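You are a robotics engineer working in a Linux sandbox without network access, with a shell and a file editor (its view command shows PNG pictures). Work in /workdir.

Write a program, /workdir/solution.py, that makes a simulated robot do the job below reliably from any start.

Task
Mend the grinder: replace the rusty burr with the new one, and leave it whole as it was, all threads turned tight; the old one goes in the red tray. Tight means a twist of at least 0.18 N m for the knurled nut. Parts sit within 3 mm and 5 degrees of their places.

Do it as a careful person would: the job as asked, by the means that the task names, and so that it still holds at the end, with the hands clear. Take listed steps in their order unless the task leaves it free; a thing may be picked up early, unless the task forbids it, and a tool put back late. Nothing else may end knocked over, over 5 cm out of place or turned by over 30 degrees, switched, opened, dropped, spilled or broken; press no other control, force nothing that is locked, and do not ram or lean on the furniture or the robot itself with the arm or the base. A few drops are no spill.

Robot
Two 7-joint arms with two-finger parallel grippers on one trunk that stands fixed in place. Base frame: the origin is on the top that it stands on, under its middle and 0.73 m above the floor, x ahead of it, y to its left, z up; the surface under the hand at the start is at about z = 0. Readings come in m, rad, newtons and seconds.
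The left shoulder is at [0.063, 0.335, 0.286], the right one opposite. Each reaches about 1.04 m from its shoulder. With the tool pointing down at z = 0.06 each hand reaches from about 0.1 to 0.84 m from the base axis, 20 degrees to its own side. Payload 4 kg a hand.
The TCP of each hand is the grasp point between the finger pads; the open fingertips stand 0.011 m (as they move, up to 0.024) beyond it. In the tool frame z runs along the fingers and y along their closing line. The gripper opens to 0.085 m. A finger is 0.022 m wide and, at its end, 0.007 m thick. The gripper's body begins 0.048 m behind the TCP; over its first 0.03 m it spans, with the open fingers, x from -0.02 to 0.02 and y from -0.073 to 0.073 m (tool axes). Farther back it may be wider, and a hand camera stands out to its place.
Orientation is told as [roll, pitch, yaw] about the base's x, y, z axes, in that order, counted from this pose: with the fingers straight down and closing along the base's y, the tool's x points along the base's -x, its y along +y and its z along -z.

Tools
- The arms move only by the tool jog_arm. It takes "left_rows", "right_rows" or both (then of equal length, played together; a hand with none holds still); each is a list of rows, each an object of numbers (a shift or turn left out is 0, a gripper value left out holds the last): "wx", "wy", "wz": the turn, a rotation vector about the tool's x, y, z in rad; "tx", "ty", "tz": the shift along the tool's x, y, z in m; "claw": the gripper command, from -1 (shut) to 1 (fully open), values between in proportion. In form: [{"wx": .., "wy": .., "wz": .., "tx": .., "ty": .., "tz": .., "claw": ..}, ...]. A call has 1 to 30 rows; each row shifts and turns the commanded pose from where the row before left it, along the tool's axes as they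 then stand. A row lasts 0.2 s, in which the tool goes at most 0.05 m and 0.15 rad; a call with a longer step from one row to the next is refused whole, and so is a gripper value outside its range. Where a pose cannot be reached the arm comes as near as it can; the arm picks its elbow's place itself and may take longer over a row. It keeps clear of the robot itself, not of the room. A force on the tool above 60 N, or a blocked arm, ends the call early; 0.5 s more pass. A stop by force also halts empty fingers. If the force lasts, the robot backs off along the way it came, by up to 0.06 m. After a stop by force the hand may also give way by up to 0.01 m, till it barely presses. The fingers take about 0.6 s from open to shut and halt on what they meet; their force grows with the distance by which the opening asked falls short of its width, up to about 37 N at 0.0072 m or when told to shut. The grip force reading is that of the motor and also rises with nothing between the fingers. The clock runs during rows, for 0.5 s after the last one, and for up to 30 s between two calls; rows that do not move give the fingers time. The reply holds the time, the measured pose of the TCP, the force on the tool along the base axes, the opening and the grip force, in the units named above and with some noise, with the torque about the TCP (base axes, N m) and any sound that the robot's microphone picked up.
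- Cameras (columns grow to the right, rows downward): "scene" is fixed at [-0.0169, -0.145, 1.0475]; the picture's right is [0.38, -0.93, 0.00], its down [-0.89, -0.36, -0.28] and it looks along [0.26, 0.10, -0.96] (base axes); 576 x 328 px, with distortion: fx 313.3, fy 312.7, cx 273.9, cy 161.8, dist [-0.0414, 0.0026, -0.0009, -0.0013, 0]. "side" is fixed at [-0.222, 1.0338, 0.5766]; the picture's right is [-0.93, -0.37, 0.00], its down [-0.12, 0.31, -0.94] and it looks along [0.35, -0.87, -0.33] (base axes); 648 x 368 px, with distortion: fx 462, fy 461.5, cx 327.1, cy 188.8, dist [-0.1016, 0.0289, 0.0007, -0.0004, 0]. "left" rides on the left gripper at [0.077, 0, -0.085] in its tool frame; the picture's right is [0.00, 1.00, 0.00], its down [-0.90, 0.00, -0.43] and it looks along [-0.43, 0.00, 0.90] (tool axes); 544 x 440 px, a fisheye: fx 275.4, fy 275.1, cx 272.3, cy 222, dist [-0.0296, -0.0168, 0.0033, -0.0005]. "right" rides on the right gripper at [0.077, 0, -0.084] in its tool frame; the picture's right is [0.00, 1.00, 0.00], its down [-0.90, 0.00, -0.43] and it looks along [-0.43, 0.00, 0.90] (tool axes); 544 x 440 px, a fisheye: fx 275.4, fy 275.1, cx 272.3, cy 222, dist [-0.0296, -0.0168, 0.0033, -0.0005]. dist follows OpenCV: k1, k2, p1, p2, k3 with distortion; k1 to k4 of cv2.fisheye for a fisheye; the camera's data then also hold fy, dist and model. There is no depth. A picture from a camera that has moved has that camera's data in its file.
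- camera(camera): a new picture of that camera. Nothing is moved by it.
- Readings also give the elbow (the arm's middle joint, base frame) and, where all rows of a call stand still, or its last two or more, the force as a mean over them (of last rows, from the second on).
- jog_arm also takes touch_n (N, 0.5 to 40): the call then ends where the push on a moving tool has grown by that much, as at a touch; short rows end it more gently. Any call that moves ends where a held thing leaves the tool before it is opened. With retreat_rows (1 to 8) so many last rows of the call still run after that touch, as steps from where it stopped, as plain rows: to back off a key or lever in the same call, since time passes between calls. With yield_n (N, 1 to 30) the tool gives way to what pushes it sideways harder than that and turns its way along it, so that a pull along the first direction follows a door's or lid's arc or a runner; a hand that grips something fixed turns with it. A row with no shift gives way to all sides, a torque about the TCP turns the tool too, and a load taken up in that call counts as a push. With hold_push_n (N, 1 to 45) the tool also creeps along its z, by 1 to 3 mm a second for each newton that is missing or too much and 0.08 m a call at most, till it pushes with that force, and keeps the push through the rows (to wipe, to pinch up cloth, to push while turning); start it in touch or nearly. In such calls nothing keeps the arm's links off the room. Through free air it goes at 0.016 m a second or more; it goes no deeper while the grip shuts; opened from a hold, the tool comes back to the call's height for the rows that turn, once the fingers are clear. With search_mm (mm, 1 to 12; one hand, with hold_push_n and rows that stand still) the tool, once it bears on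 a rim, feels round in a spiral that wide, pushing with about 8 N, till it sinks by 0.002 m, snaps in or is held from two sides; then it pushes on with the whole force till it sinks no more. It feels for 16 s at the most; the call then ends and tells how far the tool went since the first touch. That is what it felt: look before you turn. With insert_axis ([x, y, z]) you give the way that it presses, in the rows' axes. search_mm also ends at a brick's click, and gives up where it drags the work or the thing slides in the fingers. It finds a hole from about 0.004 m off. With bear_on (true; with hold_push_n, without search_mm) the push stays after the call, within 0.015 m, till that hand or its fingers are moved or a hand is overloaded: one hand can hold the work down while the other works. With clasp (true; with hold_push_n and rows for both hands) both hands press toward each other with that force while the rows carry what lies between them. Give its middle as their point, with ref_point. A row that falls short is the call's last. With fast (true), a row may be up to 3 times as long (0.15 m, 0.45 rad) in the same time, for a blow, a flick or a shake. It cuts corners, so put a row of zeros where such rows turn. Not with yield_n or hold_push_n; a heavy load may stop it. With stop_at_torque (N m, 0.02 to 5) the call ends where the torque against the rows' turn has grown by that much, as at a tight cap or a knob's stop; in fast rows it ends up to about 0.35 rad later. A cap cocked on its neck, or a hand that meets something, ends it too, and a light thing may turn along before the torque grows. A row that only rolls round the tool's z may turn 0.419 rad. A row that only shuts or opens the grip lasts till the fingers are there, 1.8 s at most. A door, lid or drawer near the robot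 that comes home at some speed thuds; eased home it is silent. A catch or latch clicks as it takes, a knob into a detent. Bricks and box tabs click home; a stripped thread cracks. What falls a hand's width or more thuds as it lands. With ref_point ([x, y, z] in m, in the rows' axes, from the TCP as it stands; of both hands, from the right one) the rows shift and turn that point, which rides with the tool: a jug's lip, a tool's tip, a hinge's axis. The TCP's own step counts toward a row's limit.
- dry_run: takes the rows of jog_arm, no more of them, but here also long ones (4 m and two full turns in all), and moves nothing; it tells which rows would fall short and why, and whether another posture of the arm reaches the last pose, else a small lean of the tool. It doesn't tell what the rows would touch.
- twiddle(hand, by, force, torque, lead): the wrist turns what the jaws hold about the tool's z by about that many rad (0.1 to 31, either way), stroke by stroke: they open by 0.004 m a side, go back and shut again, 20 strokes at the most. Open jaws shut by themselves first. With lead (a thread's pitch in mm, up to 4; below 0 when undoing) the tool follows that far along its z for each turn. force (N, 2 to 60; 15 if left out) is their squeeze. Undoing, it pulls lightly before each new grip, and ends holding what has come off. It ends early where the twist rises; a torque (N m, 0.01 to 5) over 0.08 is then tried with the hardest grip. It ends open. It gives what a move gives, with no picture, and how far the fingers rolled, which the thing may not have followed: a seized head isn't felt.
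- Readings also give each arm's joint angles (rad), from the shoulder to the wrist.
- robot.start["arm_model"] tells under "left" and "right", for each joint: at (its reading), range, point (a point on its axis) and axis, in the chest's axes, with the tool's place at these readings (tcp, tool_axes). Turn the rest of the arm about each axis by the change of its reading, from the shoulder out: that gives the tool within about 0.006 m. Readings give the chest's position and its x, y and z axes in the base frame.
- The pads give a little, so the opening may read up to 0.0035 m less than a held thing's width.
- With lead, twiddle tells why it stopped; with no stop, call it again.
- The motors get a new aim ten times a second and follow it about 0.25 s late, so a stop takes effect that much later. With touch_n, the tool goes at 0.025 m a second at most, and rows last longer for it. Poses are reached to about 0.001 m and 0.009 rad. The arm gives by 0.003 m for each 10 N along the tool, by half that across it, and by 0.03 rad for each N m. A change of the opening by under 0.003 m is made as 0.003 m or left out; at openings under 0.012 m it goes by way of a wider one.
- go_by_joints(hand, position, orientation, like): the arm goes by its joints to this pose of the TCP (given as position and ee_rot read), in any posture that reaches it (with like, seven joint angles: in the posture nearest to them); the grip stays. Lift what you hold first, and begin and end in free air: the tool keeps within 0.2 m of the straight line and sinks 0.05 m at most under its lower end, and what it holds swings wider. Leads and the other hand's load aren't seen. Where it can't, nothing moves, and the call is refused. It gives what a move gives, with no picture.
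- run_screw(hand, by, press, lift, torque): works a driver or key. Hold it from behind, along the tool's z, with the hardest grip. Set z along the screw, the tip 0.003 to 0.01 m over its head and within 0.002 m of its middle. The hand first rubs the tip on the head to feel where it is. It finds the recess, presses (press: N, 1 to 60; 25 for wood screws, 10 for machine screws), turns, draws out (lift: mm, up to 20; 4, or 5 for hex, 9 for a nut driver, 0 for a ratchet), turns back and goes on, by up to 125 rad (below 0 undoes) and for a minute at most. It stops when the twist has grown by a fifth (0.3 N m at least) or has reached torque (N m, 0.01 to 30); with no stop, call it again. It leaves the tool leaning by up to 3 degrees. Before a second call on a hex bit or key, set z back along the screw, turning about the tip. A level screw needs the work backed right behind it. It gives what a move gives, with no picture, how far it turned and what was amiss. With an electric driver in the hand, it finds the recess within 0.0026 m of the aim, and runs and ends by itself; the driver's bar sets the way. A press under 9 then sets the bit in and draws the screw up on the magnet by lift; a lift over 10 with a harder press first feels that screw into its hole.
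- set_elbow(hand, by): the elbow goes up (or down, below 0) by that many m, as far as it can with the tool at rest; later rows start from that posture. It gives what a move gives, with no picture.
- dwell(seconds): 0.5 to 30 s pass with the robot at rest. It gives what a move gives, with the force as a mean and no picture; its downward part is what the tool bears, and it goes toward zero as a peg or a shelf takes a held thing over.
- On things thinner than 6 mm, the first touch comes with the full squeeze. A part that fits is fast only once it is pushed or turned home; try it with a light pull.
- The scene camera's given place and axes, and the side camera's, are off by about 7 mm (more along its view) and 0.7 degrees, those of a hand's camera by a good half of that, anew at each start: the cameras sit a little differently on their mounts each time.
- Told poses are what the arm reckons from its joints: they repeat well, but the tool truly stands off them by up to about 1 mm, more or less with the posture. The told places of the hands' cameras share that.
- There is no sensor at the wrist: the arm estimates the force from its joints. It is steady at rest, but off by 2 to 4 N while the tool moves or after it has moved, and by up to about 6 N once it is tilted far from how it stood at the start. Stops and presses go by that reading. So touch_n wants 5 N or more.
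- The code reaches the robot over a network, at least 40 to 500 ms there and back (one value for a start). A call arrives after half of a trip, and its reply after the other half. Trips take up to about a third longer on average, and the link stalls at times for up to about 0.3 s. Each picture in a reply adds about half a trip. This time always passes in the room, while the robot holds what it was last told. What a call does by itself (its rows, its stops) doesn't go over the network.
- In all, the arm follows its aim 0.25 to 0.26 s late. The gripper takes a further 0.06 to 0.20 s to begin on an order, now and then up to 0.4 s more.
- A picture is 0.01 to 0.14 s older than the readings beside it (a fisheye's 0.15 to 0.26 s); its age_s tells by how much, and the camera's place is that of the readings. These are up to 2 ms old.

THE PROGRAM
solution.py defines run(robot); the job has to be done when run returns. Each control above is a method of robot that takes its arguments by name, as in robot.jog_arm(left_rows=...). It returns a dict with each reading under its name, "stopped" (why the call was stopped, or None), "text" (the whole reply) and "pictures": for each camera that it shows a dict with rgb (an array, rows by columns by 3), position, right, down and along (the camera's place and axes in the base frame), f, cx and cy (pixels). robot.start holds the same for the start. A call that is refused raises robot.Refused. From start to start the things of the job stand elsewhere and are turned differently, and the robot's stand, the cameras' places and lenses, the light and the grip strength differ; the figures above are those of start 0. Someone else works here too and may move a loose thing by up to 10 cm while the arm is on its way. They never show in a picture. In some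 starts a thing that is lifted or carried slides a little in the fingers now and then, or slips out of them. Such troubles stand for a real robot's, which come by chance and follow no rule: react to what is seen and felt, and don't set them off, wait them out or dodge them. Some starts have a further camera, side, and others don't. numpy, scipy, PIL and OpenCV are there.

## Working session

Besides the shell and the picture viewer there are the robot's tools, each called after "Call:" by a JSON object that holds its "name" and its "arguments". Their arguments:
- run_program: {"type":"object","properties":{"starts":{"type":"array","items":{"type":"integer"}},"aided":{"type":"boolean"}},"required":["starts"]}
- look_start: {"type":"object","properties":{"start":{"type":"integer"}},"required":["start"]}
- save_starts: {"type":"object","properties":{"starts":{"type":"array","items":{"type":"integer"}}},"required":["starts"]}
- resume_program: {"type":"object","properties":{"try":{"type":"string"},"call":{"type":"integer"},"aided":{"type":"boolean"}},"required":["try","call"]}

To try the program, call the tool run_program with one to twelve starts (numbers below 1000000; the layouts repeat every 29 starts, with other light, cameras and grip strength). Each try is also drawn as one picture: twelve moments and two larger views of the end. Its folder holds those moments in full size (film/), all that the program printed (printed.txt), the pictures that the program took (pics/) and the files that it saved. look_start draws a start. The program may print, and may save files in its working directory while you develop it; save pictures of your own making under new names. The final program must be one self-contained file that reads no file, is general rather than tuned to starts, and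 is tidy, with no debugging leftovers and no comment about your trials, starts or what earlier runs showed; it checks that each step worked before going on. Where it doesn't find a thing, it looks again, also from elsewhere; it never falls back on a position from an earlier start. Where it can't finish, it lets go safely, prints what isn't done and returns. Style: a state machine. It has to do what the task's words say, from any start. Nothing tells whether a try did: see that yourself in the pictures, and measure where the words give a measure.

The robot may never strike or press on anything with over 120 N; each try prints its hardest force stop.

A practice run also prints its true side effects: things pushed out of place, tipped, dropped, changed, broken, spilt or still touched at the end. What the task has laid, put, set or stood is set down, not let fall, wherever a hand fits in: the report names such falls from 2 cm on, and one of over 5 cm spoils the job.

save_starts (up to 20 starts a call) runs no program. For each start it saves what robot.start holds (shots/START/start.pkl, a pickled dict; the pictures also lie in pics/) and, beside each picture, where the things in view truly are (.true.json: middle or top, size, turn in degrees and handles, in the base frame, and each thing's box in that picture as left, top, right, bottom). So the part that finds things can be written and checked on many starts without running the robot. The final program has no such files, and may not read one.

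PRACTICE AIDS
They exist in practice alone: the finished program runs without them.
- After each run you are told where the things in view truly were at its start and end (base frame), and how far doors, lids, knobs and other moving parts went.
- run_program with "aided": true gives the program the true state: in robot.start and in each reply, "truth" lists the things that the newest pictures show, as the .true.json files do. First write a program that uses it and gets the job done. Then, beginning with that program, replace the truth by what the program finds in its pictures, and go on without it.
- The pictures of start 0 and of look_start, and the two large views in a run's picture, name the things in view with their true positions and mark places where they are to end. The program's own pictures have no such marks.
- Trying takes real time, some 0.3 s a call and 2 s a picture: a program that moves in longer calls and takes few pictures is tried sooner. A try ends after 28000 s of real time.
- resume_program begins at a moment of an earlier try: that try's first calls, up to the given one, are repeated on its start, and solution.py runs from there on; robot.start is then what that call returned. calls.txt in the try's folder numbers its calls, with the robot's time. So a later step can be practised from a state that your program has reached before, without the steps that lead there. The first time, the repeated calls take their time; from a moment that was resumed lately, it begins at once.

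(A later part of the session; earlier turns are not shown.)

```bash
cd /workdir && ls && wc -l src/*.py dev/*.py && cat src/a_head.py src/b_view.py
```

```text
build.py
dev
pics
runs
shots
solution.py
src
start0
summ.py
   143 src/a_head.py
   304 src/b_view.py
   220 src/c_arm.py
    52 src/d_room.py
   714 src/e_job.py
    56 dev/base.py
   101 dev/dbg.py
    14 dev/drop.py
    13 dev/e1.py
    27 dev/e2.py
    19 dev/e3.py
    11 dev/e4.py
    85 dev/e5.py
    91 dev/e6.py
     6 dev/ed.py
    18 dev/geo.py
     5 dev/ld.py
  1433 dev/main.py
    16 dev/mont.py
    30 dev/p1.py
    59 dev/p2.py
    29 dev/vis0.py
    15 dev/zoom.py
  3461 total
"""Mend the spice grinder: swap its rusty cone burr for the new one.

The grinder is a stack on a fixed shaft: cone burr, ring burr, hopper, lid, crank and knurled nut.
The right arm does the work. Its hand is mostly tilted so that the hand camera looks straight down
on the grasp point, where every part shows as a set of concentric circles. A part that is dropped
or moved is searched for, stood upright if it has tumbled, and taken anew.
Lengths are in metres, angles in radians, places in the robot's base frame.
"""
from dataclasses import dataclass
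from functools import cached_property
from itertools import chain

import cv2
import numpy as np
from scipy.optimize import least_squares
from scipy.spatial.transform import Rotation

UP = np.array([0.0, 0.0, 1.0])


def level(angle):
    """The horizontal unit vector(s) of a heading."""
    angle = np.asarray(angle, float)
    return np.stack([np.cos(angle), np.sin(angle), np.zeros_like(angle)], -1)


def leaning(heading, lean):
    """The unit vector(s) leaning from straight up toward a heading."""
    lean = np.asarray(lean)[..., None]
    return np.cos(lean) * UP + np.sin(lean) * level(heading)


def wrap(angle, period=2 * np.pi):
    return (angle + period / 2) % period - period / 2


def at_height(point, z):
    return np.array([point[0], point[1], z])


def apart(a, b):
    """The horizontal distance between points."""
    return np.linalg.norm((np.asarray(a) - np.asarray(b))[..., :2], axis=-1)


def unit(vectors):
    return vectors / (np.linalg.norm(vectors, axis=-1, keepdims=True) + 1e-12)


def grid(*axes):
    """All combinations of these coordinates, as rows."""
    return np.stack(np.meshgrid(*axes), -1).reshape(-1, len(axes))


# ---------------------------------------------------------------- the things

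@dataclass(frozen=True)
class Part:
    """A round part. Heights count from its foot, except seat and mouth, which count from the table."""
    name: str
    seat: float      # where its foot rests on the grinder
    mouth: float     # where its foot enters what guides it to the seat
    width: float     # between the pads
    hold: float      # where the fingers' lowest point goes
    circles: tuple   # (radius, height) of the edges that show from above
    profile: tuple   # (radius, height) of the corners of its cross-section, in mm
    leans: tuple = (0.0, np.pi / 2, np.pi)   # of its axis, in the ways that it can rest on the table

    @cached_property
    def corners(self):
        return np.array(self.profile) / 1000

    @property
    def radius(self):
        return self.corners[:, 0].max()

    @property
    def height(self):
        return self.corners[:, 1].max()

    def foot_height(self, lean):
        """How high the middle of its foot is when it rests at this lean."""
        return (self.corners @ (np.sin(lean), -np.cos(lean))).max()


SHAFT_TOP = 0.177
CONE = ((4, 0), (15.5, 0), (7.9, 19), (7.9, 30), (4, 30))
OLD_BURR = Part("rusty burr", 0.070, SHAFT_TOP, 0.015, 0.022, ((0.0041, 0.030), (0.0160, 0.004)), CONE, (0.0, 1.85, np.pi))
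NEW_BURR = Part("new burr", 0.070, SHAFT_TOP, 0.015, 0.022, ((0.0079, 0.030), (0.0040, 0.030)), CONE, (0.0, 1.85, np.pi))
RING = Part("ring burr", 0.070, 0.076, 0.045, 0.009, ((0.0220, 0.024), (0.0186, 0.024)),
            ((17, 0), (22.4, 0), (22.4, 24), (18.7, 24), (12.9, 15)))
HOPPER = Part("hopper", 0.087, 0.094, 0.053, 0.025, ((0.0262, 0.050), (0.0238, 0.050)),
              ((24, 0), (26.5, 0), (26.5, 50), (24, 50), (22.7, 15), (18.4, 7), (24, 7)))
LID = Part("lid", 0.131, SHAFT_TOP, 0.053, 0.007, ((0.0260, 0.0155), (0.0039, 0.019)),
           ((4, 0), (23.3, 0), (23.3, 6), (26.3, 6), (26.3, 15.5), (10.5, 15.5), (10.5, 19), (4, 19)))
CRANK = Part("crank", 0.150, SHAFT_TOP, 0.021, 0.003, ((0.0106, 0.014), (0.0040, 0.014)),
             ((4, 0), (10.8, 0), (10.8, 14), (4, 14)), (0.0,))
NUT = Part("nut", 0.171, SHAFT_TOP, 0.026, 0.004, ((0.0128, 0.016), (0.0040, 0.016)),
           ((4, 0), (8.7, 0), (8.7, 4.5), (13, 4.5), (13, 16), (4, 16)))
STACK = (NEW_BURR, RING, HOPPER, LID, CRANK, NUT)

BASE_CIRCLES = ((0.055, 0.0095),)
NUT_HOME = 0.164           # the nut's foot when it is tight
PITCH = 0.00125
KNOB_OUT, KNOB_RADIUS, KNOB_HEIGHT = 0.075, 0.0115, 0.040
TRAY_SIDE, DISH_SIDE, TRAY_FLOOR = 0.11, 0.09, 0.004
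TABLE = np.array([[-0.12, -0.45], [0.44, 0.45]])


def on_table(points):
    return ((points[..., :2] > TABLE[0]) & (points[..., :2] < TABLE[1])).all(-1)


@dataclass
class Place:
    """Where and how a part rests."""
    part: Part
    foot: np.ndarray
    heading: float = 0.0   # of the crank's arm; of other parts, the way that their axis leans
    lean: float = 0.0
    sure: bool = False     # it was stood there with the hand knowing just how it held it

    @property
    def axis(self):
        return leaning(self.heading, self.lean)

    @property
    def middle(self):
        return self.foot + self.axis * self.part.height / 2

    @property
    def on_side(self):
        return 0 < self.lean < np.pi

    def posts(self):
        """The room that it takes, as upright posts (x, y, radius, top); the first is the part's round body."""
        part, middle = self.part, self.middle
        if self.on_side:
            return [(*middle[:2], np.hypot(part.radius, part.height / 2), middle[2] + part.radius)]
        arm = [(*(self.foot + out * level(self.heading))[:2], KNOB_RADIUS, self.foot[2] + top)
               for out, top in ((0.05, part.height), (KNOB_OUT, KNOB_HEIGHT))]
        return [(*middle[:2], part.radius, middle[2] + part.height / 2)] + (arm if part is CRANK else [])


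# ---------------------------------------------------------------- seeing

@dataclass
class Sighting:
    foot: np.ndarray
    support: float   # the share of the expected edges that was found
    size: float      # the radius of the first circle as seen, over its nominal one


@dataclass
class Match:
    place: Place
    quality: float    # the mean strength of the edges along the outline
    evidence: float   # their sum, less what chance would give


def blurred(image, sigma):
    return cv2.GaussianBlur(image, (0, 0), sigma)


def gradients(image):
    return [cv2.Sobel(image, cv2.CV_32F, *order) / 8 for order in ((1, 0), (0, 1))]


class View:
    """A picture of a hand camera. The mount corrects the camera's told place and axes."""

    def __init__(self, picture, mount):
        self.picture = picture
        self.image = blurred(picture["rgb"].astype(np.float32), 0.6)
        self.remount(mount)

    def remount(self, mount):
        axes = np.stack([self.picture[key] for key in ("right", "down", "along")], 1)
        self.origin = self.picture["position"] + axes @ mount[:3]
        self.axes = axes @ Rotation.from_rotvec(mount[3:]).as_matrix()

    def project(self, points):
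        picture = self.picture
        rays = (points - self.origin) @ self.axes
        off_axis = np.hypot(rays[..., 0], rays[..., 1]) + 1e-12
        angle = np.minimum(np.arctan2(off_axis, rays[..., 2]), 1.5)
        scale = angle * np.polyval([*picture["dist"][3::-1], 1.0], angle ** 2) / off_axis
        return rays[..., :2] * scale[..., None] * (picture["f"], picture["fy"]) + (picture["cx"], picture["cy"])

    def sample(self, pixels):
        """The colours at a two-dimensional array of pixel places; black outside the picture."""
        return cv2.remap(self.image, pixels.astype(np.float32), None, cv2.INTER_CUBIC)

    def pixel_size(self, point):
        return np.linalg.norm(point - self.origin) / self.picture["f"]

    def plan(self, centre, cells, cell):
        """The level plane round a point as seen from above: its colours and its points."""
        steps = np.arange(-cells, cells + 1) * cell
        points = centre + np.stack([*np.meshgrid(steps, steps), np.zeros((len(steps),) * 2)], -1)
        return self.sample(self.project(points)), points

    def circle_scores(self, circles, foot, reach):
        """For places round a foot: how well the picture's edges run along these circles (up to 1)."""
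        cell = self.pixel_size(foot + UP * circles[0][1])
        cells = int(reach / cell) + 1
        angles = np.arange(360) * np.pi / 180
        total = 0.0
        for radius, height in circles:
            pad = int(radius / cell) + 2
            colours, points = self.plan(foot + UP * height, cells + pad, cell)
            gx, gy = gradients(colours)
            energy = (gx * gx + gy * gy).sum(2) + 100
            spots = np.round(pad + level(angles)[:, :2] * radius / cell).astype(int)
            for field, weights in (((gx * gx - gy * gy).sum(2), np.cos(2 * angles)),
                                   ((2 * gx * gy).sum(2), np.sin(2 * angles))):
                kernel = np.zeros((2 * pad + 1,) * 2, np.float32)
                np.add.at(kernel, (spots[:, 1], spots[:, 0]), weights / len(angles))
                total = total + cv2.filter2D(field / energy, -1, kernel)[pad:-pad, pad:-pad]
        return total / len(circles), points[pad:-pad, pad:-pad] - UP * height

    def edges(self, centre, radius, reach):
        """The strongest edge within reach pixels of each point of a circle: (directions, pixels, normals)."""
        outward = level(np.arange(72) * np.pi / 36)
        pixels = self.project(centre + radius * outward)
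        along = self.project(centre + radius * outward + 1e-4 * np.cross(UP, outward)) - pixels
        normals = along[:, ::-1] * (1, -1) / np.linalg.norm(along, axis=1, keepdims=True)
        offsets = np.arange(-reach - 0.5, reach + 0.51, 0.125)
        colours = self.sample(pixels[:, None] + offsets[:, None] * normals[:, None])
        contrast = np.linalg.norm(colours[:, 8:] - colours[:, :-8], axis=2)
        best = contrast.argmax(1)
        clear = (best > 0) & (best < contrast.shape[1] - 1) & (contrast.max(1) > 7)
        return outward[clear], (pixels + offsets[best + 4, None] * normals)[clear], normals[clear]

    def misfit(self, centre, radius, edges):
        outward, pixels, normals = edges
        return ((self.project(centre + radius * outward) - pixels) * normals).sum(1)

    def fit(self, circles, foot, free=np.eye(3)[:2]):
        """Fit circles to the edges near them, shifting their foot along the free directions."""
        radii, heights = np.array(circles).T
        cell = self.pixel_size(foot + UP * heights[0])
        state = np.zeros(len(free) + len(circles))

        def shapes(x):
            centres = foot + cell * x[:len(free)] @ free + heights[:, None] * UP
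            return list(zip(centres, radii + cell * x[len(free):]))

        def misfits(x):
            return [self.misfit(*shape, edge) for shape, edge in zip(shapes(x), found)]

        for reach in (3.0, 2.0, 1.5):
            found = [self.edges(*shape, reach) for shape in shapes(state)]
            state = least_squares(lambda x: np.concatenate([*misfits(x), 0.01 * x, 0.5 * x[len(free):]]),
                                  state, loss="soft_l1", f_scale=0.4).x
        support = np.mean([(abs(misfit) < 0.7).sum() / 72 for misfit in misfits(state)])
        centre, radius = shapes(state)[0]
        return Sighting(centre - UP * heights[0], support, radius / radii[0])

    def find(self, circles, foot, reach):
        """The best match for these circles within reach of a foot."""
        scores, feet = self.circle_scores(circles, foot, reach)
        return self.fit(circles, feet.reshape(-1, 3)[scores.argmax()])

    def apparent_height(self, circles, foot, depth):
        """The height of a foot straight below the camera, up to depth under this one, from the size of its circles."""
        scores, feet = max((self.circle_scores(circles, foot - UP * lower, 0.006)
                            for lower in np.arange(-0.002, depth, 0.002)), key=lambda result: result[0].max())
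        seen = self.fit(circles, feet.reshape(-1, 3)[scores.argmax()])
        distance = self.origin[2] - seen.foot[2] - circles[0][1]
        return seen.foot[2] + distance * (1 - 1 / seen.size)

    @cached_property
    def edge_field(self):
        """At each pixel a quadratic form that is large for the normal of an edge there, however faint."""
        gx, gy = gradients(self.image)
        forms = np.stack([(gx * gx).sum(2), 2 * (gx * gy).sum(2), (gy * gy).sum(2)], 2)
        energy = forms[..., :1] + forms[..., 2:]
        nearby = cv2.dilate(energy, np.ones((3, 3)))[..., None]
        return (forms - 0.3 * energy * np.float32([1, 0, 1])) / (nearby + 10)

    def agreement(self, part, axis, middles, blur):
        """How much edge shows along the outline of a part at each of these middles, and that outline's length."""
        centre = middles.mean(0)
        points, along = outline(part, axis, self.origin - centre)
        cell = self.pixel_size(centre)
        steps = (self.project(centre + points + 1e-4 * along) - self.project(centre + points)) * cell / 1e-4
        lengths, (dx, dy) = np.linalg.norm(steps, axis=1), unit(steps).T
        field = cv2.remap(blurred(self.edge_field, 0.5 * blur / cell),
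                          self.project(middles[:, None] + points).astype(np.float32), None, cv2.INTER_LINEAR)
        return np.einsum("mpk,kp,p->m", field, np.array([dy * dy, -dx * dy, dx * dx]), lengths), lengths.sum()

    def changes(self, earlier):
        """How much each spot of the table differs from an earlier view from the same pose, and the spots."""
        (now, points), (before, _) = (view.plan(at_height(TABLE.mean(0), 0.012), 230, 0.002) for view in (self, earlier))
        now, before = (np.log(blurred(colours, 1.0).clip(0) + 25) for colours in (now, before))
        now -= blurred(now - before, 30)
        near = np.ones((3, 3))
        excess = now - now.clip(cv2.erode(before, near), cv2.dilate(before, near))
        return blurred(np.linalg.norm(excess, axis=2), 3.5), points

    def share(self, colour, points):
        """The share of these points that shows a colour."""
        return colour(*self.sample(self.project(points[None]))[0].T).mean()

    def patches(self, colour, z):
        """The patches of a colour on the table, largest first, as (middle, short side, long side)."""
        cell = 0.002
        colours, points = self.plan(at_height(TABLE.mean(0), z), 220, cell)
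        mask = (colour(*np.moveaxis(colours, 2, 0)) & on_table(points)).astype(np.uint8)
        mask = cv2.morphologyEx(mask, cv2.MORPH_OPEN, np.ones((2, 2), np.uint8), anchor=(0, 0))
        mask = cv2.morphologyEx(mask, cv2.MORPH_CLOSE, np.ones((7, 7), np.uint8))
        outlines, _ = cv2.findContours(mask, cv2.RETR_EXTERNAL, cv2.CHAIN_APPROX_SIMPLE)
        boxes = [cv2.minAreaRect(outline) for outline in sorted(outlines, key=cv2.contourArea, reverse=True)]
        return [(points[0, 0] + cell * np.array([*middle, 0]), cell * min(sides), cell * max(sides))
                for middle, sides, _ in boxes]

    def square(self, colour, side):
        """The middle of a whole tray of this colour and side, or None."""
        for middle, short, long in self.patches(colour, 0.015):
            if short > 0.8 * side and long < 1.25 * side:
                return at_height(middle, 0.0)
        return None

    def crank_heading(self, foot):
        """The way that the crank's arm points from its hub, and how clear that is."""
        headings = np.radians(np.arange(0, 360, 0.5))
        out, across = level(headings)[:, None], level(headings + np.pi / 2)[:, None]
        arm = foot + UP * 0.011 + np.linspace(0.02, 0.055, 15)[:, None] * out

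        def strip(offset):
            return self.sample(self.project(arm + offset * across))

        sides = [np.median(np.linalg.norm(strip(side * 0.0035) - strip(side * 0.0075), axis=2), 1)
                 for side in (1, -1)]
        knob = foot + UP * (KNOB_HEIGHT - KNOB_RADIUS) + KNOB_OUT * out + 0.006 * level(np.arange(8) * np.pi / 4)
        brown = is_brown(*np.moveaxis(self.sample(self.project(knob)), 2, 0)).mean(1)
        scores = np.minimum(*sides) * brown
        best = headings[scores.argmax()]
        weights = np.maximum(scores - 0.6 * scores.max(), 0) * (abs(wrap(headings - best)) < 0.2) + 1e-9
        return best + np.average(wrap(headings - best), weights=weights), scores.max()


def outline(part, axis, eye, spacing=0.0015):
    """The edges of a part that an eye sees, all counted from the part's middle: points and directions."""
    corners = part.corners - (0, part.height / 2)
    high = eye @ axis
    near = unit(eye - high * axis)
    side = np.cross(axis, near)
    points, along = [], []
    for (radius, height), (wider, higher) in zip(corners, np.roll(corners, -1, 0) - corners):
        angles = np.arange(0, 2 * np.pi, spacing / radius)[:, None]
        points.append(height * axis + radius * (np.cos(angles) * near + np.sin(angles) * side))
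        along.append(np.cos(angles) * side - np.sin(angles) * near)
        grazing = (radius + wider * (high - height) / higher) / (eye @ near) if higher > 0 else 1.0
        for sign in (1, -1) if abs(grazing) < 1 else ():
            out = grazing * near + sign * np.sqrt(1 - grazing ** 2) * side
            flank, shares = higher * axis + wider * out, np.arange(spacing / 2, higher, spacing)[:, None] / higher
            points.append(height * axis + radius * out + shares * flank)
            along.append(np.tile(unit(flank), (len(shares), 1)))
    points, along = np.concatenate(points), np.concatenate(along)

    def cells(places):
        return np.round(places * 4000 + (0, 128)).clip(0, 255).astype(np.int32)

    solid = cv2.erode(cv2.fillPoly(np.zeros((256, 256), np.uint8), [cells(corners)], 1), np.ones((3, 3)))
    rays = points[:, None] + np.arange(0.001, 0.075, 0.001)[:, None] * unit(eye - points)[:, None]
    passed = cells(np.stack([np.linalg.norm(np.cross(rays, axis), axis=2), rays @ axis], -1))
    seen = ~solid[passed[..., 1], passed[..., 0]].any(1)
    return points[seen], along[seen]


def match(views, part, middle, reach, lean=0.0, headings=(0.0,)):
    """The pose of a part, within reach along x, y and z of a middle, that agrees best with the edges in views."""
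    for step, turn in ((0.002, 0.06), (0.001, 0.02), (0.0004, 0.0)):
        middles = middle + step * grid(*(np.arange(-count, count + 1) for count in np.ceil(np.divide(reach, step))))
        results = []
        for heading in headings:
            axis = leaning(heading, lean)
            strengths, length = map(sum, zip(*(view.agreement(part, axis, middles, step) for view in views)))
            place = Place(part, middles[strengths.argmax()] - axis * part.height / 2, heading, lean)
            results.append(Match(place, strengths.max() / length, strengths.max() - 0.15 * length))
        best = max(results, key=lambda result: result.evidence)
        middle, reach = best.place.middle, np.minimum(reach, 1.2 * step)
        headings = best.place.heading + turn * np.arange(-2, 3) if best.place.on_side else headings
    return best


def match_resting(views, part, spot, reach):
    """The best match for a part that rests within reach of a spot, in any way that it can."""
    results, half = [], np.arange(15) * np.pi / 15
    for lean in part.leans:
        middle = spot + UP * (part.foot_height(lean) + np.cos(lean) * part.height / 2)
        for headings in (half, half + np.pi) if 0 < lean < np.pi else ([0.0],):
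            results.append(match(views, part, middle, (reach, reach, 0.0), lean, headings))
    return max(results, key=lambda result: result.evidence)


def solve_mount(views, tilted, axis):
    """Fit the camera's mount and the grinder's axis (for the tilted and the upright hand) to views of it."""
    groups = (BASE_CIRCLES, [(radius, NUT_HOME + height) for radius, height in NUT.circles])
    circles = np.array([*groups[0], *groups[1]])
    spread = np.r_[[0.004] * 3, [0.007] * 3, 0.02, 0.02, 0.0007, 0.0007, [0.0005] * len(circles), 0.002]

    def shapes(state, lean):
        foot = axis + [*(state[6:8] + (0 if lean else state[8:10])), 0]
        heights = circles[:, 1] + np.eye(len(circles))[0] * state[-1]
        return list(zip(foot + heights[:, None] * UP, circles[:, 0] + state[10:-1]))

    def misfits(state):
        for view in views:
            view.remount(state[:6])
        return [view.misfit(*shape, edges) for view, lean, edge_sets in zip(views, tilted, found)
                for shape, edges in zip(shapes(state, lean), edge_sets)]

    found = []
    for view in views:
        found.append([])
        for group in groups:
            seen = view.find(group, axis, 0.014)
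            found[-1] += [view.edges(seen.foot + UP * height, radius, 3.0) for radius, height in group]
    state = np.zeros(len(spread))
    for reach in (3.0, 2.0, 1.5, 1.5):
        state = least_squares(lambda x: np.concatenate([*misfits(x), 1.5 * x / spread]), state,
                              loss="cauchy", f_scale=reach / 3, x_scale=spread).x
        support = np.mean([(abs(misfit) < 0.8).sum() / 72 for misfit in misfits(state)])
        found = [[view.edges(*shape, reach) for shape in shapes(state, lean)] for view, lean in zip(views, tilted)]
    if support < 0.45:
        raise Trouble("the views of the grinder do not agree")
    return state[:6], axis + [*state[6:8], 0], axis + [*(state[6:8] + state[8:10]), 0]


def is_green(red, green, blue):
    return (green > 1.15 * red + 3) & (green > blue)


def is_blue(red, green, blue):
    return (blue > 1.3 * red + 10) & (blue > 1.15 * green + 15)


def is_red(red, green, blue):
    return (red > 1.2 * green + 15) & (red - green > 3.5 * (green - blue))


def is_brown(red, green, blue):
    return (red > 1.2 * green + 5) & (red - green > 1.3 * (green - blue)) & (green < 140)
```

```bash
cd /workdir && cat src/c_arm.py src/d_room.py
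```

```text
# ---------------------------------------------------------------- moving

class Trouble(Exception):
    """A step went wrong in a way that the job can come back from."""


class GiveUp(Exception):
    """The job cannot go on."""


TILT = np.radians(42)      # puts the hand camera straight over the grasp point
SCOOP = np.radians(-22)    # the tilts between which the hand can tip a part over on the table
TIPPED = np.radians(68)
FULL_GAP = 0.085
FINGER = 0.011             # half a finger's width
STROKE = 5.3               # the wrist's roll in one stroke at the nut
SHOULDER = np.array([0.063, -0.335, 0.286])


def hand_axes(heading, tilt):
    """The tool's axes, as columns, for fingers that lean from straight down toward a heading."""
    x, z = leaning(heading, np.pi / 2 - tilt), leaning(heading, np.pi - tilt)
    return np.stack([x, np.cross(z, x), z], -1)


def unwound(heading):
    """A heading within the turn through which the wrist can roll."""
    return wrap(heading - 1.2) + 1.2


def heading_of(axes):
    return unwound(np.arctan2(axes[1, 1], axes[0, 1]) + np.pi / 2)


def handy(heading):
    """Of a heading and its opposite, the one that leaves the last joint nearer its middle."""
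    return wrap(heading - 1.3, np.pi) + 1.3


def fingertips(part):
    """How far the fingertips stand beyond the TCP when they are shut on a part."""
    return np.sqrt(0.0571 ** 2 - (part.width / 2 - 0.005) ** 2) - 0.0325


def grasp_offset(part, tilt):
    """Where the foot of an upright part lies in the tool frame when it is held as intended."""
    lowest = np.array([-FINGER * np.sign(tilt), 0.0, fingertips(part)])
    return lowest - part.hold * hand_axes(0.0, tilt).T @ UP


@dataclass
class Hold:
    """How a part sits in the hand."""
    part: Part
    tilt: float           # of the hand that carries it and sets it down
    offset: np.ndarray    # of its foot, in the tool frame
    turn: float = 0.0     # from the hand's heading to its own
    lean: float = 0.0     # of its axis, with the hand at that tilt
    sure: bool = True     # it is held as intended
    bias: float = None    # of its height as the hand camera tells it

    @classmethod
    def intended(cls, part, tilt, turn=0.0):
        return cls(part, tilt, grasp_offset(part, tilt), turn)

    @property
    def in_view(self):
        """Whether the hand camera looks straight down its axis."""
        return self.sure and self.tilt == TILT

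    @property
    def settled(self):
        """The lean at which the part comes to rest when it is let go on the table."""
        return min(self.part.leans, key=lambda lean: abs(lean - self.lean))


def row(shift=(0, 0, 0), turn=(0, 0, 0), gap=None):
    values = dict(zip(("tx", "ty", "tz", "wx", "wy", "wz"), map(float, (*shift, *turn))))
    if gap is not None:
        values["claw"] = float(np.clip(2 * gap / FULL_GAP - 1, -1, 1))
    return values


class Arm:
    """One arm, with its latest readings."""

    def __init__(self, robot, side):
        self.robot, self.side, self.reply = robot, side, robot.start
        self.held_gap = None

    def read(self, name):
        return np.array(self.reply[f"{self.side}_{name}"])

    @property
    def position(self):
        return self.read("position")

    @property
    def axes(self):
        return Rotation.from_euler("xyz", self.read("ee_rot")).as_matrix() @ np.diag([-1.0, 1.0, -1.0])

    @property
    def upright(self):
        return self.axes[2, 2] < -0.999

    @property
    def plumb(self):
        """The present axes, set straight down."""
        return hand_axes(self.heading, 0.0)

    @property
    def bearing(self):
        """The way that the arm reaches out."""
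        out = self.position - SHOULDER
        return np.arctan2(out[1], out[0])

    @property
    def heading(self):
        """The hand's heading, counted on through the whole roll of the wrist."""
        if not self.upright:
            return heading_of(self.axes)
        rough = self.bearing + 1.3 * self.read("joint angles")[6]
        return rough + wrap(heading_of(self.axes) - rough)

    @property
    def gap(self):
        return float(self.read("finger_gap"))

    @property
    def holding(self):
        return self.held_gap is not None and self.gap > self.held_gap - 0.004

    def play(self, rows, **options):
        """Run rows. Tells whether a touch or twist that was asked for ended them."""
        for first in range(0, len(rows), 30):
            self.reply = self.robot.jog_arm(**{f"{self.side}_rows": rows[first:first + 30]}, **options)
            stopped = self.reply["stopped"]
            if stopped and self.held_gap:
                self.reply = self.robot.dwell(seconds=0.5)
            if self.held_gap and not self.holding:
                raise Trouble("the part left the fingers")
            if stopped and not options:
                raise Trouble(stopped)
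            if stopped:
                return True
        return False

    def rows_through(self, poses, step, swing, gap=None, gain=1.0):
        """The rows that go straight from pose to pose."""
        rows, place, facing = [], self.position, self.axes
        for position, axes in poses:
            shift = gain * (position - place)
            turn = gain * Rotation.from_matrix(facing.T @ axes).as_rotvec()
            count = int(max(np.linalg.norm(shift) / step, np.linalg.norm(turn) / swing)) + 1
            for _ in range(count):
                rows.append(row(facing.T @ shift / count, turn / count, gap))
                facing = facing @ Rotation.from_rotvec(turn / count).as_matrix()
            place = position
        return rows

    def can_go(self, poses):
        reply = self.robot.dry_run(**{f"{self.side}_rows": self.rows_through(poses, 0.15, 0.6)})
        return "every row is in reach" in reply["text"]

    def move(self, position, axes, step=0.04, gap=None, gain=1.0):
        """Go straight to a pose."""
        self.play(self.rows_through([(position, axes)], step, 0.14, gap, gain) + [row()])

    def reach(self, position, axes, tolerance=0.0015, **options):
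        """Go to a pose and correct till the tool is there."""
        self.move(position, axes, **options)
        for _ in range(4):
            error = position - self.position
            lean = Rotation.from_matrix(self.axes.T @ axes).magnitude()
            if np.linalg.norm(error * (1, 1, 0.5)) < tolerance and lean < 10 * tolerance + 0.003:
                return
            self.move(position, axes, gain=0.7)
        if np.linalg.norm(position - self.position) > 0.004:
            raise Trouble("the arm does not get to its pose")

    def lift(self, by, step=0.03, **options):
        """Go straight up, or down for a negative way. Tells whether a touch ended it."""
        count = int(abs(by) / step) + 1
        return self.play([row(self.axes.T @ UP * by / count)] * count, **options)

    def roll(self, angle, advance=0.0, **options):
        """Turn about the fingers' axis, clockwise as seen from the wrist, advancing along it."""
        count = int(abs(angle) / 0.41) + 1
        rows = [row(turn=(0, 0, angle / count))] * count
        if advance:
            rows.insert(count // 2, row(shift=(0, 0, advance)))
        return self.play(rows, **options)

    def roll_to(self, twist):
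        """Roll the upright hand to a heading counted from the way that the arm reaches out."""
        self.roll(self.heading - self.bearing - twist)

    def go_home(self):
        """Go to a pose high over the table, with the elbow up and all joints far from their ends."""
        self.reply = self.robot.go_by_joints(hand=self.side, position=[0.32, -0.04, 0.34], orientation=[0.0, 0.0, -1.2],
                                             like=[0.85, 0.2, 0.0, 1.6, 0.0, 1.3, 1.0])

    def open(self, gap):
        self.held_gap = None
        self.play([row(gap=gap)])

    def shut(self, least, most=None):
        """Grip; fails unless something of this width, or within these widths, is between the pads."""
        def as_expected():
            return least - 0.0035 < self.gap < (most or least) + 0.0035

        self.play([row(gap=0.0)])
        if most or not as_expected():
            self.play([row()] * 3)
        if not as_expected():
            raise Trouble(f"the fingers shut to {self.gap * 1000:.0f} mm, not {least * 1000:.0f} mm")
        self.held_gap = self.gap if most else min(self.gap, least)


# ---------------------------------------------------------------- room to move

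WRIST = np.array([0.0, 0.0, -0.31])                 # the wrist's centre and the camera, in the tool frame
CAMERA = np.array([0.077, 0.0, -0.095])
HEADINGS = np.radians(np.arange(20, 201, 5))        # those that the tilted hand is at ease with
ALL_HEADINGS = np.radians(np.arange(-100, 240, 10))
ROBOT_POSTS = [(0.06, 0.33, 0.055, 0.4), (0.06, -0.33, 0.055, 0.4), (0.0, 0.0, 0.08, 0.12), (-0.03, 0.0, 0.06, 0.6)]


def hand_balls(gap):
    """The open hand and the wrist as balls (x, y, z, radius) in the tool frame."""
    pad = gap / 2 + 0.004
    finger = [(pad, 0.010, 0.011), (pad + 0.004, -0.010, 0.013), (pad / 2 + 0.026, -0.035, 0.02), (0.045, -0.062, 0.025)]
    return np.array([(0.0, side * y, z, radius) for y, z, radius in finger for side in (1, -1)]
                    + [(0.0, 0.0, z, 0.046) for z in np.arange(-0.10, -0.32, -0.035)]
                    + [(0.0, 0.0, -0.07, 0.03), (*CAMERA, 0.03)])


def opening(part):
    return part.width + 0.022


def room_at(points, posts):
    """The distance of points from upright posts, each (x, y, radius, top)."""
    room = np.inf
    for x, y, radius, top in posts:
        aside, above = apart(points, (x, y, 0.0)) - radius, points[..., 2] - top
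        outside = np.hypot(np.maximum(aside, 0), np.maximum(above, 0))
        room = np.minimum(room, np.where(outside > 0, outside, np.maximum(aside, above)))
    return room


def hand_room(tools, axes, gap, posts, front):
    """The clearance of the hand at these poses.

    Beyond x = front stands the counter with the slanting leaflet. A wrist too near the shoulder
    counts as a lack of clearance too.
    """
    balls = hand_balls(gap)
    centres = tools[..., None, :] + np.einsum("...ij,bj->...bi", axes, balls[:, :3])
    counter = 0.8 * (front + 0.7 * np.maximum(centres[..., 2] - 0.17, 0) - centres[..., 0])
    room = (np.minimum(room_at(centres, posts), counter) - balls[:, 3]).min(-1)
    wrists = tools + axes @ WRIST - SHOULDER
    wrists[..., 2] = np.maximum(wrists[..., 2], 0)
    return np.minimum(room, np.linalg.norm(wrists, axis=-1) - 0.255)


def crowding(room, least=-np.inf):
    """The cost of little clearance, comparable to metres of way; endless below the least that will do."""
    return np.where(room < least, np.inf, 10 * np.maximum(0.025 - room, 0) + 100 * np.maximum(0.008 - room, 0))
```

```bash
cd /workdir && sed -n 1,360p src/e_job.py
```

```text
# ---------------------------------------------------------------- the job

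CLEAR = SHAFT_TOP + 0.026   # what is carried passes over the grinder with its foot at this height
LOOKOUTS = ((0.32, -0.30, 150), (0.38, -0.05, 170), (0.28, -0.10, 115), (0.24, 0.12, 85))   # x, y, heading in degrees
PECKS = [np.zeros(3)] * 2 + [radius * level(turn) for radius, count in ((0.0009, 6), (0.0018, 9))
                             for turn in np.arange(count) * 2 * np.pi / count]
SHOWS = 0.27                # the least quality of a match that counts as the part
MAX_TROUBLES, MAX_STATES = 20, 300


class Job:
    """The state machine. Each state is a method that returns the next one."""

    def __init__(self, robot):
        self.robot = robot
        self.arm = Arm(robot, "right")
        self.mount = np.zeros(6)      # correction of the hand camera: shift and turn in its own axes
        self.tool_in_camera = []      # the TCP and the tool's axes as the camera's data have them
        self.first_views = []         # from the lookouts, with nothing taken apart yet
        self.axis = None              # foot of the grinder's shaft, as the tilted hand finds it
        self.roll_axis = None         # the same, as the upright hand finds it
        self.heading = None           # of the tilted hand at the grinder
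        self.tray = self.dish = None
        self.crank_home = self.crank_heading = None
        self.crank_set = False
        self.nut_state = "tight"      # tight, loose or started
        self.stack = [OLD_BURR, *STACK[1:]]
        self.lying = {}               # part -> Place
        self.hold = None
        self.missing = None           # a part whose place is not known
        self.discarded = False
        self.planned = None           # the hand pose planned last
        self.failed = []              # planned hand poses that ended in trouble
        self.troubles = 0

    def run(self):
        state = self.survey
        for _ in range(MAX_STATES):
            try:
                self.planned = None
                state = state()
            except (Trouble, self.robot.Refused) as trouble:
                print(f"{state.__name__}: {trouble}")
                self.troubles += 1
                if self.planned is not None:
                    self.failed.append(self.planned)
                state = self.recover
            if state is None:
                return
        raise GiveUp("the job makes no headway")

    # ---- states

    def survey(self):
        """Move the left arm aside and find the grinder, the tray and the dish."""
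        left = Arm(self.robot, "left")
        left.move(np.array([0.31, 0.46, 0.43]), left.axes)
        self.arm.go_home()
        self.first_views = list(self.look_round())
        views = self.first_views + [View(self.robot.start["pictures"][side], self.mount) for side in ("right", "left")]
        self.note_trays(views)
        bases = [view.find(BASE_CIRCLES, at_height(middle, 0), 0.06)
                 for view in views for middle, _, _ in view.patches(is_green, 0.01)[:2]]
        base = max(bases, key=lambda seen: seen.support, default=None)
        if base is None or base.support < 0.5 or self.tray is None or self.dish is None:
            raise Trouble("the grinder, the red tray or the dish was not found")
        self.axis = base.foot
        self.lying[NEW_BURR] = Place(NEW_BURR, at_height(self.dish, TRAY_FLOOR), sure=True)
        return self.calibrate

    def calibrate(self):
        """Look at the whole grinder from several poses; solve for its axis and the camera's mount."""
        self.heading = self.best_heading(Hold.intended(RING, TILT), self.axis + UP * RING.seat, np.radians(110))
        if self.heading is None:
            raise GiveUp("the grinder is out of reach")
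        tilted = hand_axes(self.heading, TILT)
        for _ in range(4):
            self.travel(at_height(self.axis, 0.24), tilted, gap=0.06)
            seen = self.look().find(BASE_CIRCLES, self.axis, 0.12)
            shifted, self.axis = apart(seen.foot, self.axis), seen.foot
            if seen.support > 0.5 and shifted < 0.008:
                break
        else:
            raise Trouble("the grinder is not where it was seen")
        poses = [(0.24, 0, TILT), (0.21, 0, TILT), (0.26, 0, 0), (0.22, 0.5, 0), (0.22, -1.1, 0), (0.22, -2.7, 0)]
        views = []
        for z, turn, tilt in poses:
            self.arm.move(at_height(self.axis, z), hand_axes(self.heading + turn, tilt))
            views.append(self.look())
        self.mount, self.axis, self.roll_axis = solve_mount(views, [pose[2] > 0 for pose in poses], self.axis)
        for view in self.first_views:
            view.remount(self.mount)
        heading, clearness = views[0].crank_heading(self.axis + UP * CRANK.seat)
        if clearness < 25:
            raise Trouble("the crank does not show")
        self.crank_home = self.crank_heading = heading
        return self.choose

    def choose(self):
        """Pick the next step from what is on the grinder, on the table and in the hand."""
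        if self.missing:
            return self.search
        if self.hold and self.hold.part is OLD_BURR:
            return self.discard
        if self.hold:
            return self.fit if self.hold.part is self.wanted() and self.hold.in_view else self.put_aside
        if OLD_BURR in self.stack:
            return self.take_off if self.nut_state == "loose" else self.unscrew
        if self.stack and self.stack[-1] is CRANK and not self.crank_set:
            return self.turn_crank
        if self.wanted():
            return self.pick_up
        return {"loose": self.screw_on, "started": self.tighten, "tight": self.inspect}[self.nut_state]

    def unscrew(self):
        """Turn the nut off its thread, stroke by stroke, and lift it."""
        self.round_nut(NUT_HOME)
        height, rise = max(self.nut_height(), 0.0), PITCH * STROKE / (2 * np.pi)
        self.arm.reach(self.upright(NUT, NUT_HOME + height), self.arm.plumb, 0.0005)
        for _ in range(14):
            self.arm.shut(NUT.width)
            self.arm.roll(-STROKE, -min(rise, max(NUT.seat - NUT_HOME - height, 0.0)))
            height += rise
            if height > NUT.seat - NUT_HOME - 0.0005 and self.comes_up():
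                self.nut_state = "loose"
                self.take(Hold.intended(NUT, 0.0))
                self.arm.lift(0.03, step=0.01)
                return self.choose
            self.arm.open(NUT.width + 0.01)
            self.arm.roll_to(-STROKE / 2)
        raise GiveUp("the nut does not come off")

    def take_off(self):
        """Take the top part off the grinder."""
        part = self.stack[-1]
        if part is not CRANK:
            self.look_at_grinder(opening(part))
        self.lift_off(Place(part, self.axis + UP * part.seat, self.crank_heading))
        return self.choose

    def put_aside(self):
        """Set the held part down on a free spot from which the hand can take it again."""
        self.set_down(*self.free_spot())
        return self.choose

    def discard(self):
        """Set the rusty burr down in the red tray."""
        heading = self.tray_heading()
        self.carry(at_height(self.tray - 0.08 * level(heading), CLEAR), heading)
        self.find_tray()
        self.set_down(at_height(self.tray, TRAY_FLOOR), self.tray_heading())
        self.rise()
        self.find_tray()
        self.discarded = apart(self.lying[OLD_BURR].middle, self.tray) < 0.035
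        return self.choose

    def pick_up(self):
        """Take the part that is wanted next from the table, if it stands upright with room for the tilted hand."""
        part = self.wanted()
        hold, place = Hold.intended(part, TILT), self.lying[part]
        if not place.sure:
            place = self.examine(part, place.middle) or self.lose(part)
        for _ in range(4):
            heading = self.grasp_heading(place)
            if heading is None:
                return self.rearrange
            axes = hand_axes(heading, TILT)
            self.travel(place.foot + UP * (0.065 - part.hold) - axes @ hold.offset, axes, gap=opening(part))
            expected, place = place, self.close_look(place) or self.lose(part)
            if apart(place.foot, expected.foot) < 0.008 and abs(wrap(place.heading - expected.heading)) < 0.07:
                break
        self.come_down(part, place.foot - axes @ hold.offset, axes, part.height - part.hold + 0.006)
        self.arm.shut(part.width)
        self.take(hold)
        self.gauge()
        self.arm.lift(0.03, step=0.015)
        return self.choose

    def rearrange(self):
        """Take a part that has tumbled or is hard to get at; where there is room, so that it can be tipped upright."""
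        place = self.lying[self.wanted()]
        part = place.part
        position, axes, tilt, turn, tipping = self.loose_grasp(place)
        self.come_down(part, position, axes, 0.055)
        self.arm.shut(0.012, 2 * part.radius)
        offset = self.arm.axes.T @ (place.foot - self.arm.position) * (1, 0, 1)
        self.take(Hold(part, tilt + tipping, offset, turn, place.lean - tipping, sure=False))
        self.arm.lift(0.03, step=0.015)
        return self.choose

    def fit(self):
        """Thread the held part onto the shaft and lower it to its seat."""
        hold, axes = self.hold, hand_axes(self.heading, TILT)
        part = hold.part
        self.carry(self.axis + UP * CLEAR, self.heading)
        self.gauge()
        for peck in PECKS:
            above = self.axis + peck + UP * (part.mouth + 0.004)
            self.arm.reach(above - axes @ hold.offset, axes, 0.0004, step=0.02)
            self.gauge()
            self.arm.lift(max(part.mouth - 0.012, part.seat - 0.004) - self.held_foot()[2], step=0.001, touch_n=5)
            if self.held_foot()[2] < part.mouth - 0.0025:
                break
            self.arm.lift(0.004)
        else:
            raise Trouble(f"the {part.name} does not go in")
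        if self.held_foot()[2] > part.seat + 0.001:
            self.slide_down(part.seat)
        if self.held_foot()[2] > part.seat + 0.0035:
            self.gauge()
        if self.held_foot()[2] > part.seat + 0.0035:
            raise Trouble(f"the {part.name} stops short of its seat")
        self.stack.append(part)
        if part is CRANK:
            self.crank_heading = self.heading
        self.let_go()
        self.check_seated(part)
        return self.choose

    def turn_crank(self):
        """Turn the crank on its shaft till it points as it did at first."""
        for _ in range(5):
            self.crank_heading, _ = self.look_at_grinder().crank_heading(self.axis + UP * CRANK.seat)
            error = wrap(self.crank_home - self.crank_heading)
            if abs(error) < np.radians(1.5):
                self.crank_set = True
                return self.choose
            axes = hand_axes(handy(self.crank_heading + error / 2) - error / 2, 0.0)
            self.travel(self.upright(CRANK, CRANK.seat + 0.04), axes, gap=opening(CRANK))
            self.arm.reach(self.upright(CRANK, CRANK.seat), axes, 0.0005, step=0.02)
            self.arm.shut(CRANK.width)
            self.arm.roll(-error)
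            self.arm.open(opening(CRANK))
        raise Trouble("the crank does not stay as it is turned")

    def screw_on(self):
        """Run the nut down by long strokes till less than a turn is left."""
        self.round_nut(NUT.seat)
        left = self.nut_height()
        for _ in range(12):
            angle = min(STROKE, 2 * np.pi * (left / PITCH - 0.5))
            if angle < 1.0:
                self.nut_state = "started"
                return self.choose
            self.arm.roll_to(angle - STROKE / 2)
            self.arm.reach(self.upright(NUT, NUT_HOME + left), self.arm.plumb)
            self.arm.shut(NUT.width)
            self.arm.lift(-0.001)
            self.arm.roll(angle, PITCH * angle / (2 * np.pi), stop_at_torque=0.45)
            self.arm.open(NUT.width + 0.01)
            left = (left - PITCH * angle / (2 * np.pi) + self.nut_height()) / 2
        raise GiveUp("the nut does not run down its thread")

    def tighten(self):
        """Turn the nut till its twist is well over what counts as tight, twice running."""
        self.round_nut(NUT_HOME, twist=0.5)
        confirmed = 0
        for _ in range(6):
            self.arm.reply = self.robot.twiddle(hand="right", by=2 * np.pi, force=25, torque=0.3, lead=PITCH * 1000)
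            confirmed = confirmed + 1 if self.arm.reply["stopped"] else 0
            if confirmed == 2:
                self.nut_state = "tight"
                return self.choose
        raise GiveUp("the nut does not get tight")

    def inspect(self):
        """Check that the nut and the crank sit as they did at first, and take the hand away."""
        self.round_nut(NUT_HOME, twist=0.5)
        if self.nut_height() > 0.003:
            self.nut_state = "started"
            raise Trouble("the nut is not down on the crank")
        heading, _ = self.look_at_grinder().crank_heading(self.axis + UP * CRANK.seat)
        if abs(wrap(heading - self.crank_home)) > np.radians(5):
            raise GiveUp("the crank has turned away from its first heading")
        self.withdraw()
        print("done")

    def recover(self):
        """Get clear after a setback. What is still held will be set down and taken anew."""
        arm = self.arm
        if self.hold and arm.holding:
            self.hold.sure = False
            arm.lift(self.travel_height() - arm.position[2], step=0.01)
        else:
            self.missing = self.hold.part if self.hold else self.missing
            arm.open(max(arm.gap, opening(self.missing or NUT)))
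            self.hold = None
        arm.lift(0.30 - arm.position[2])
        arm.go_home()
        if self.troubles > MAX_TROUBLES:
            raise GiveUp("too many setbacks")
        return self.survey if self.crank_home is None else self.choose

    def search(self):
        """Find the missing part: back on the grinder, or where the table looks other than it did at first."""
        part = self.missing
        last = self.lying.get(part)
        on_shaft = Match(last, 0.0, 0.0) if last else self.match_on_shaft(part)
        if on_shaft.quality < SHOWS:
            for spot in chain(self.changed_spots(), [last.middle] if last else []):
                if self.examine(part, spot):
                    self.missing = None
                    return self.choose
        if on_shaft.quality < 0.8 * SHOWS:
            raise Trouble(f"the {part.name} was not found")
        self.lift_off(on_shaft.place)
        return self.choose

    # ---- steps of the states

    def wanted(self):
        """The part to be picked up next, or None."""
        if OLD_BURR in self.stack:
            return None
        if not self.discarded:
            return OLD_BURR
        return STACK[len(self.stack)] if len(self.stack) < len(STACK) else None

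    def take(self, hold):
        self.hold, self.missing = hold, None
        self.lying.pop(hold.part, None)
        if hold.part in self.stack:
            self.stack.remove(hold.part)
        if hold.part is CRANK:
            self.crank_set = False

    def lose(self, part):
        self.missing = part
        raise Trouble(f"the {part.name} is not where it was")

    def held_foot(self):
        return self.arm.position + self.arm.axes @ self.hold.offset

    def upright(self, part, z):
        """The place of the upright hand that holds a part on the shaft, its foot at this height."""
        return self.roll_axis + UP * (z + grasp_offset(part, 0.0)[2])

    def travel_height(self):
        return CLEAR + max(0.024, np.linalg.norm(self.hold.offset) if self.hold else 0.0)

    def rise(self):
        if self.arm.position[2] < self.travel_height() - 0.004:
            self.arm.lift(self.travel_height() - self.arm.position[2], step=0.04)

    def route(self, position, axes):
        """The poses on the way to a pose: over the grinder's top, and turning the way that the wrist allows."""
        arm, poses = self.arm, []
        if apart(position, arm.position) > 0.02 or Rotation.from_matrix(arm.axes.T @ axes).magnitude() > 0.1:
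            start, end = (at_height(point, max(point[2], self.travel_height())) for point in (arm.position, position))
            if start[2] > arm.position[2] + 0.004:
                poses.append((start, arm.axes))
            if abs(heading_of(axes) - arm.heading) > 2.0:
                poses.append(((start + end) / 2, hand_axes((heading_of(axes) + arm.heading) / 2, 0.0)))
            if end[2] > position[2] + 0.004:
                poses.append((end, axes))
        return [*poses, (position, axes)]

    def travel(self, position, axes, gap=None, **options):
        for pose in self.route(position, axes)[:-1]:
```

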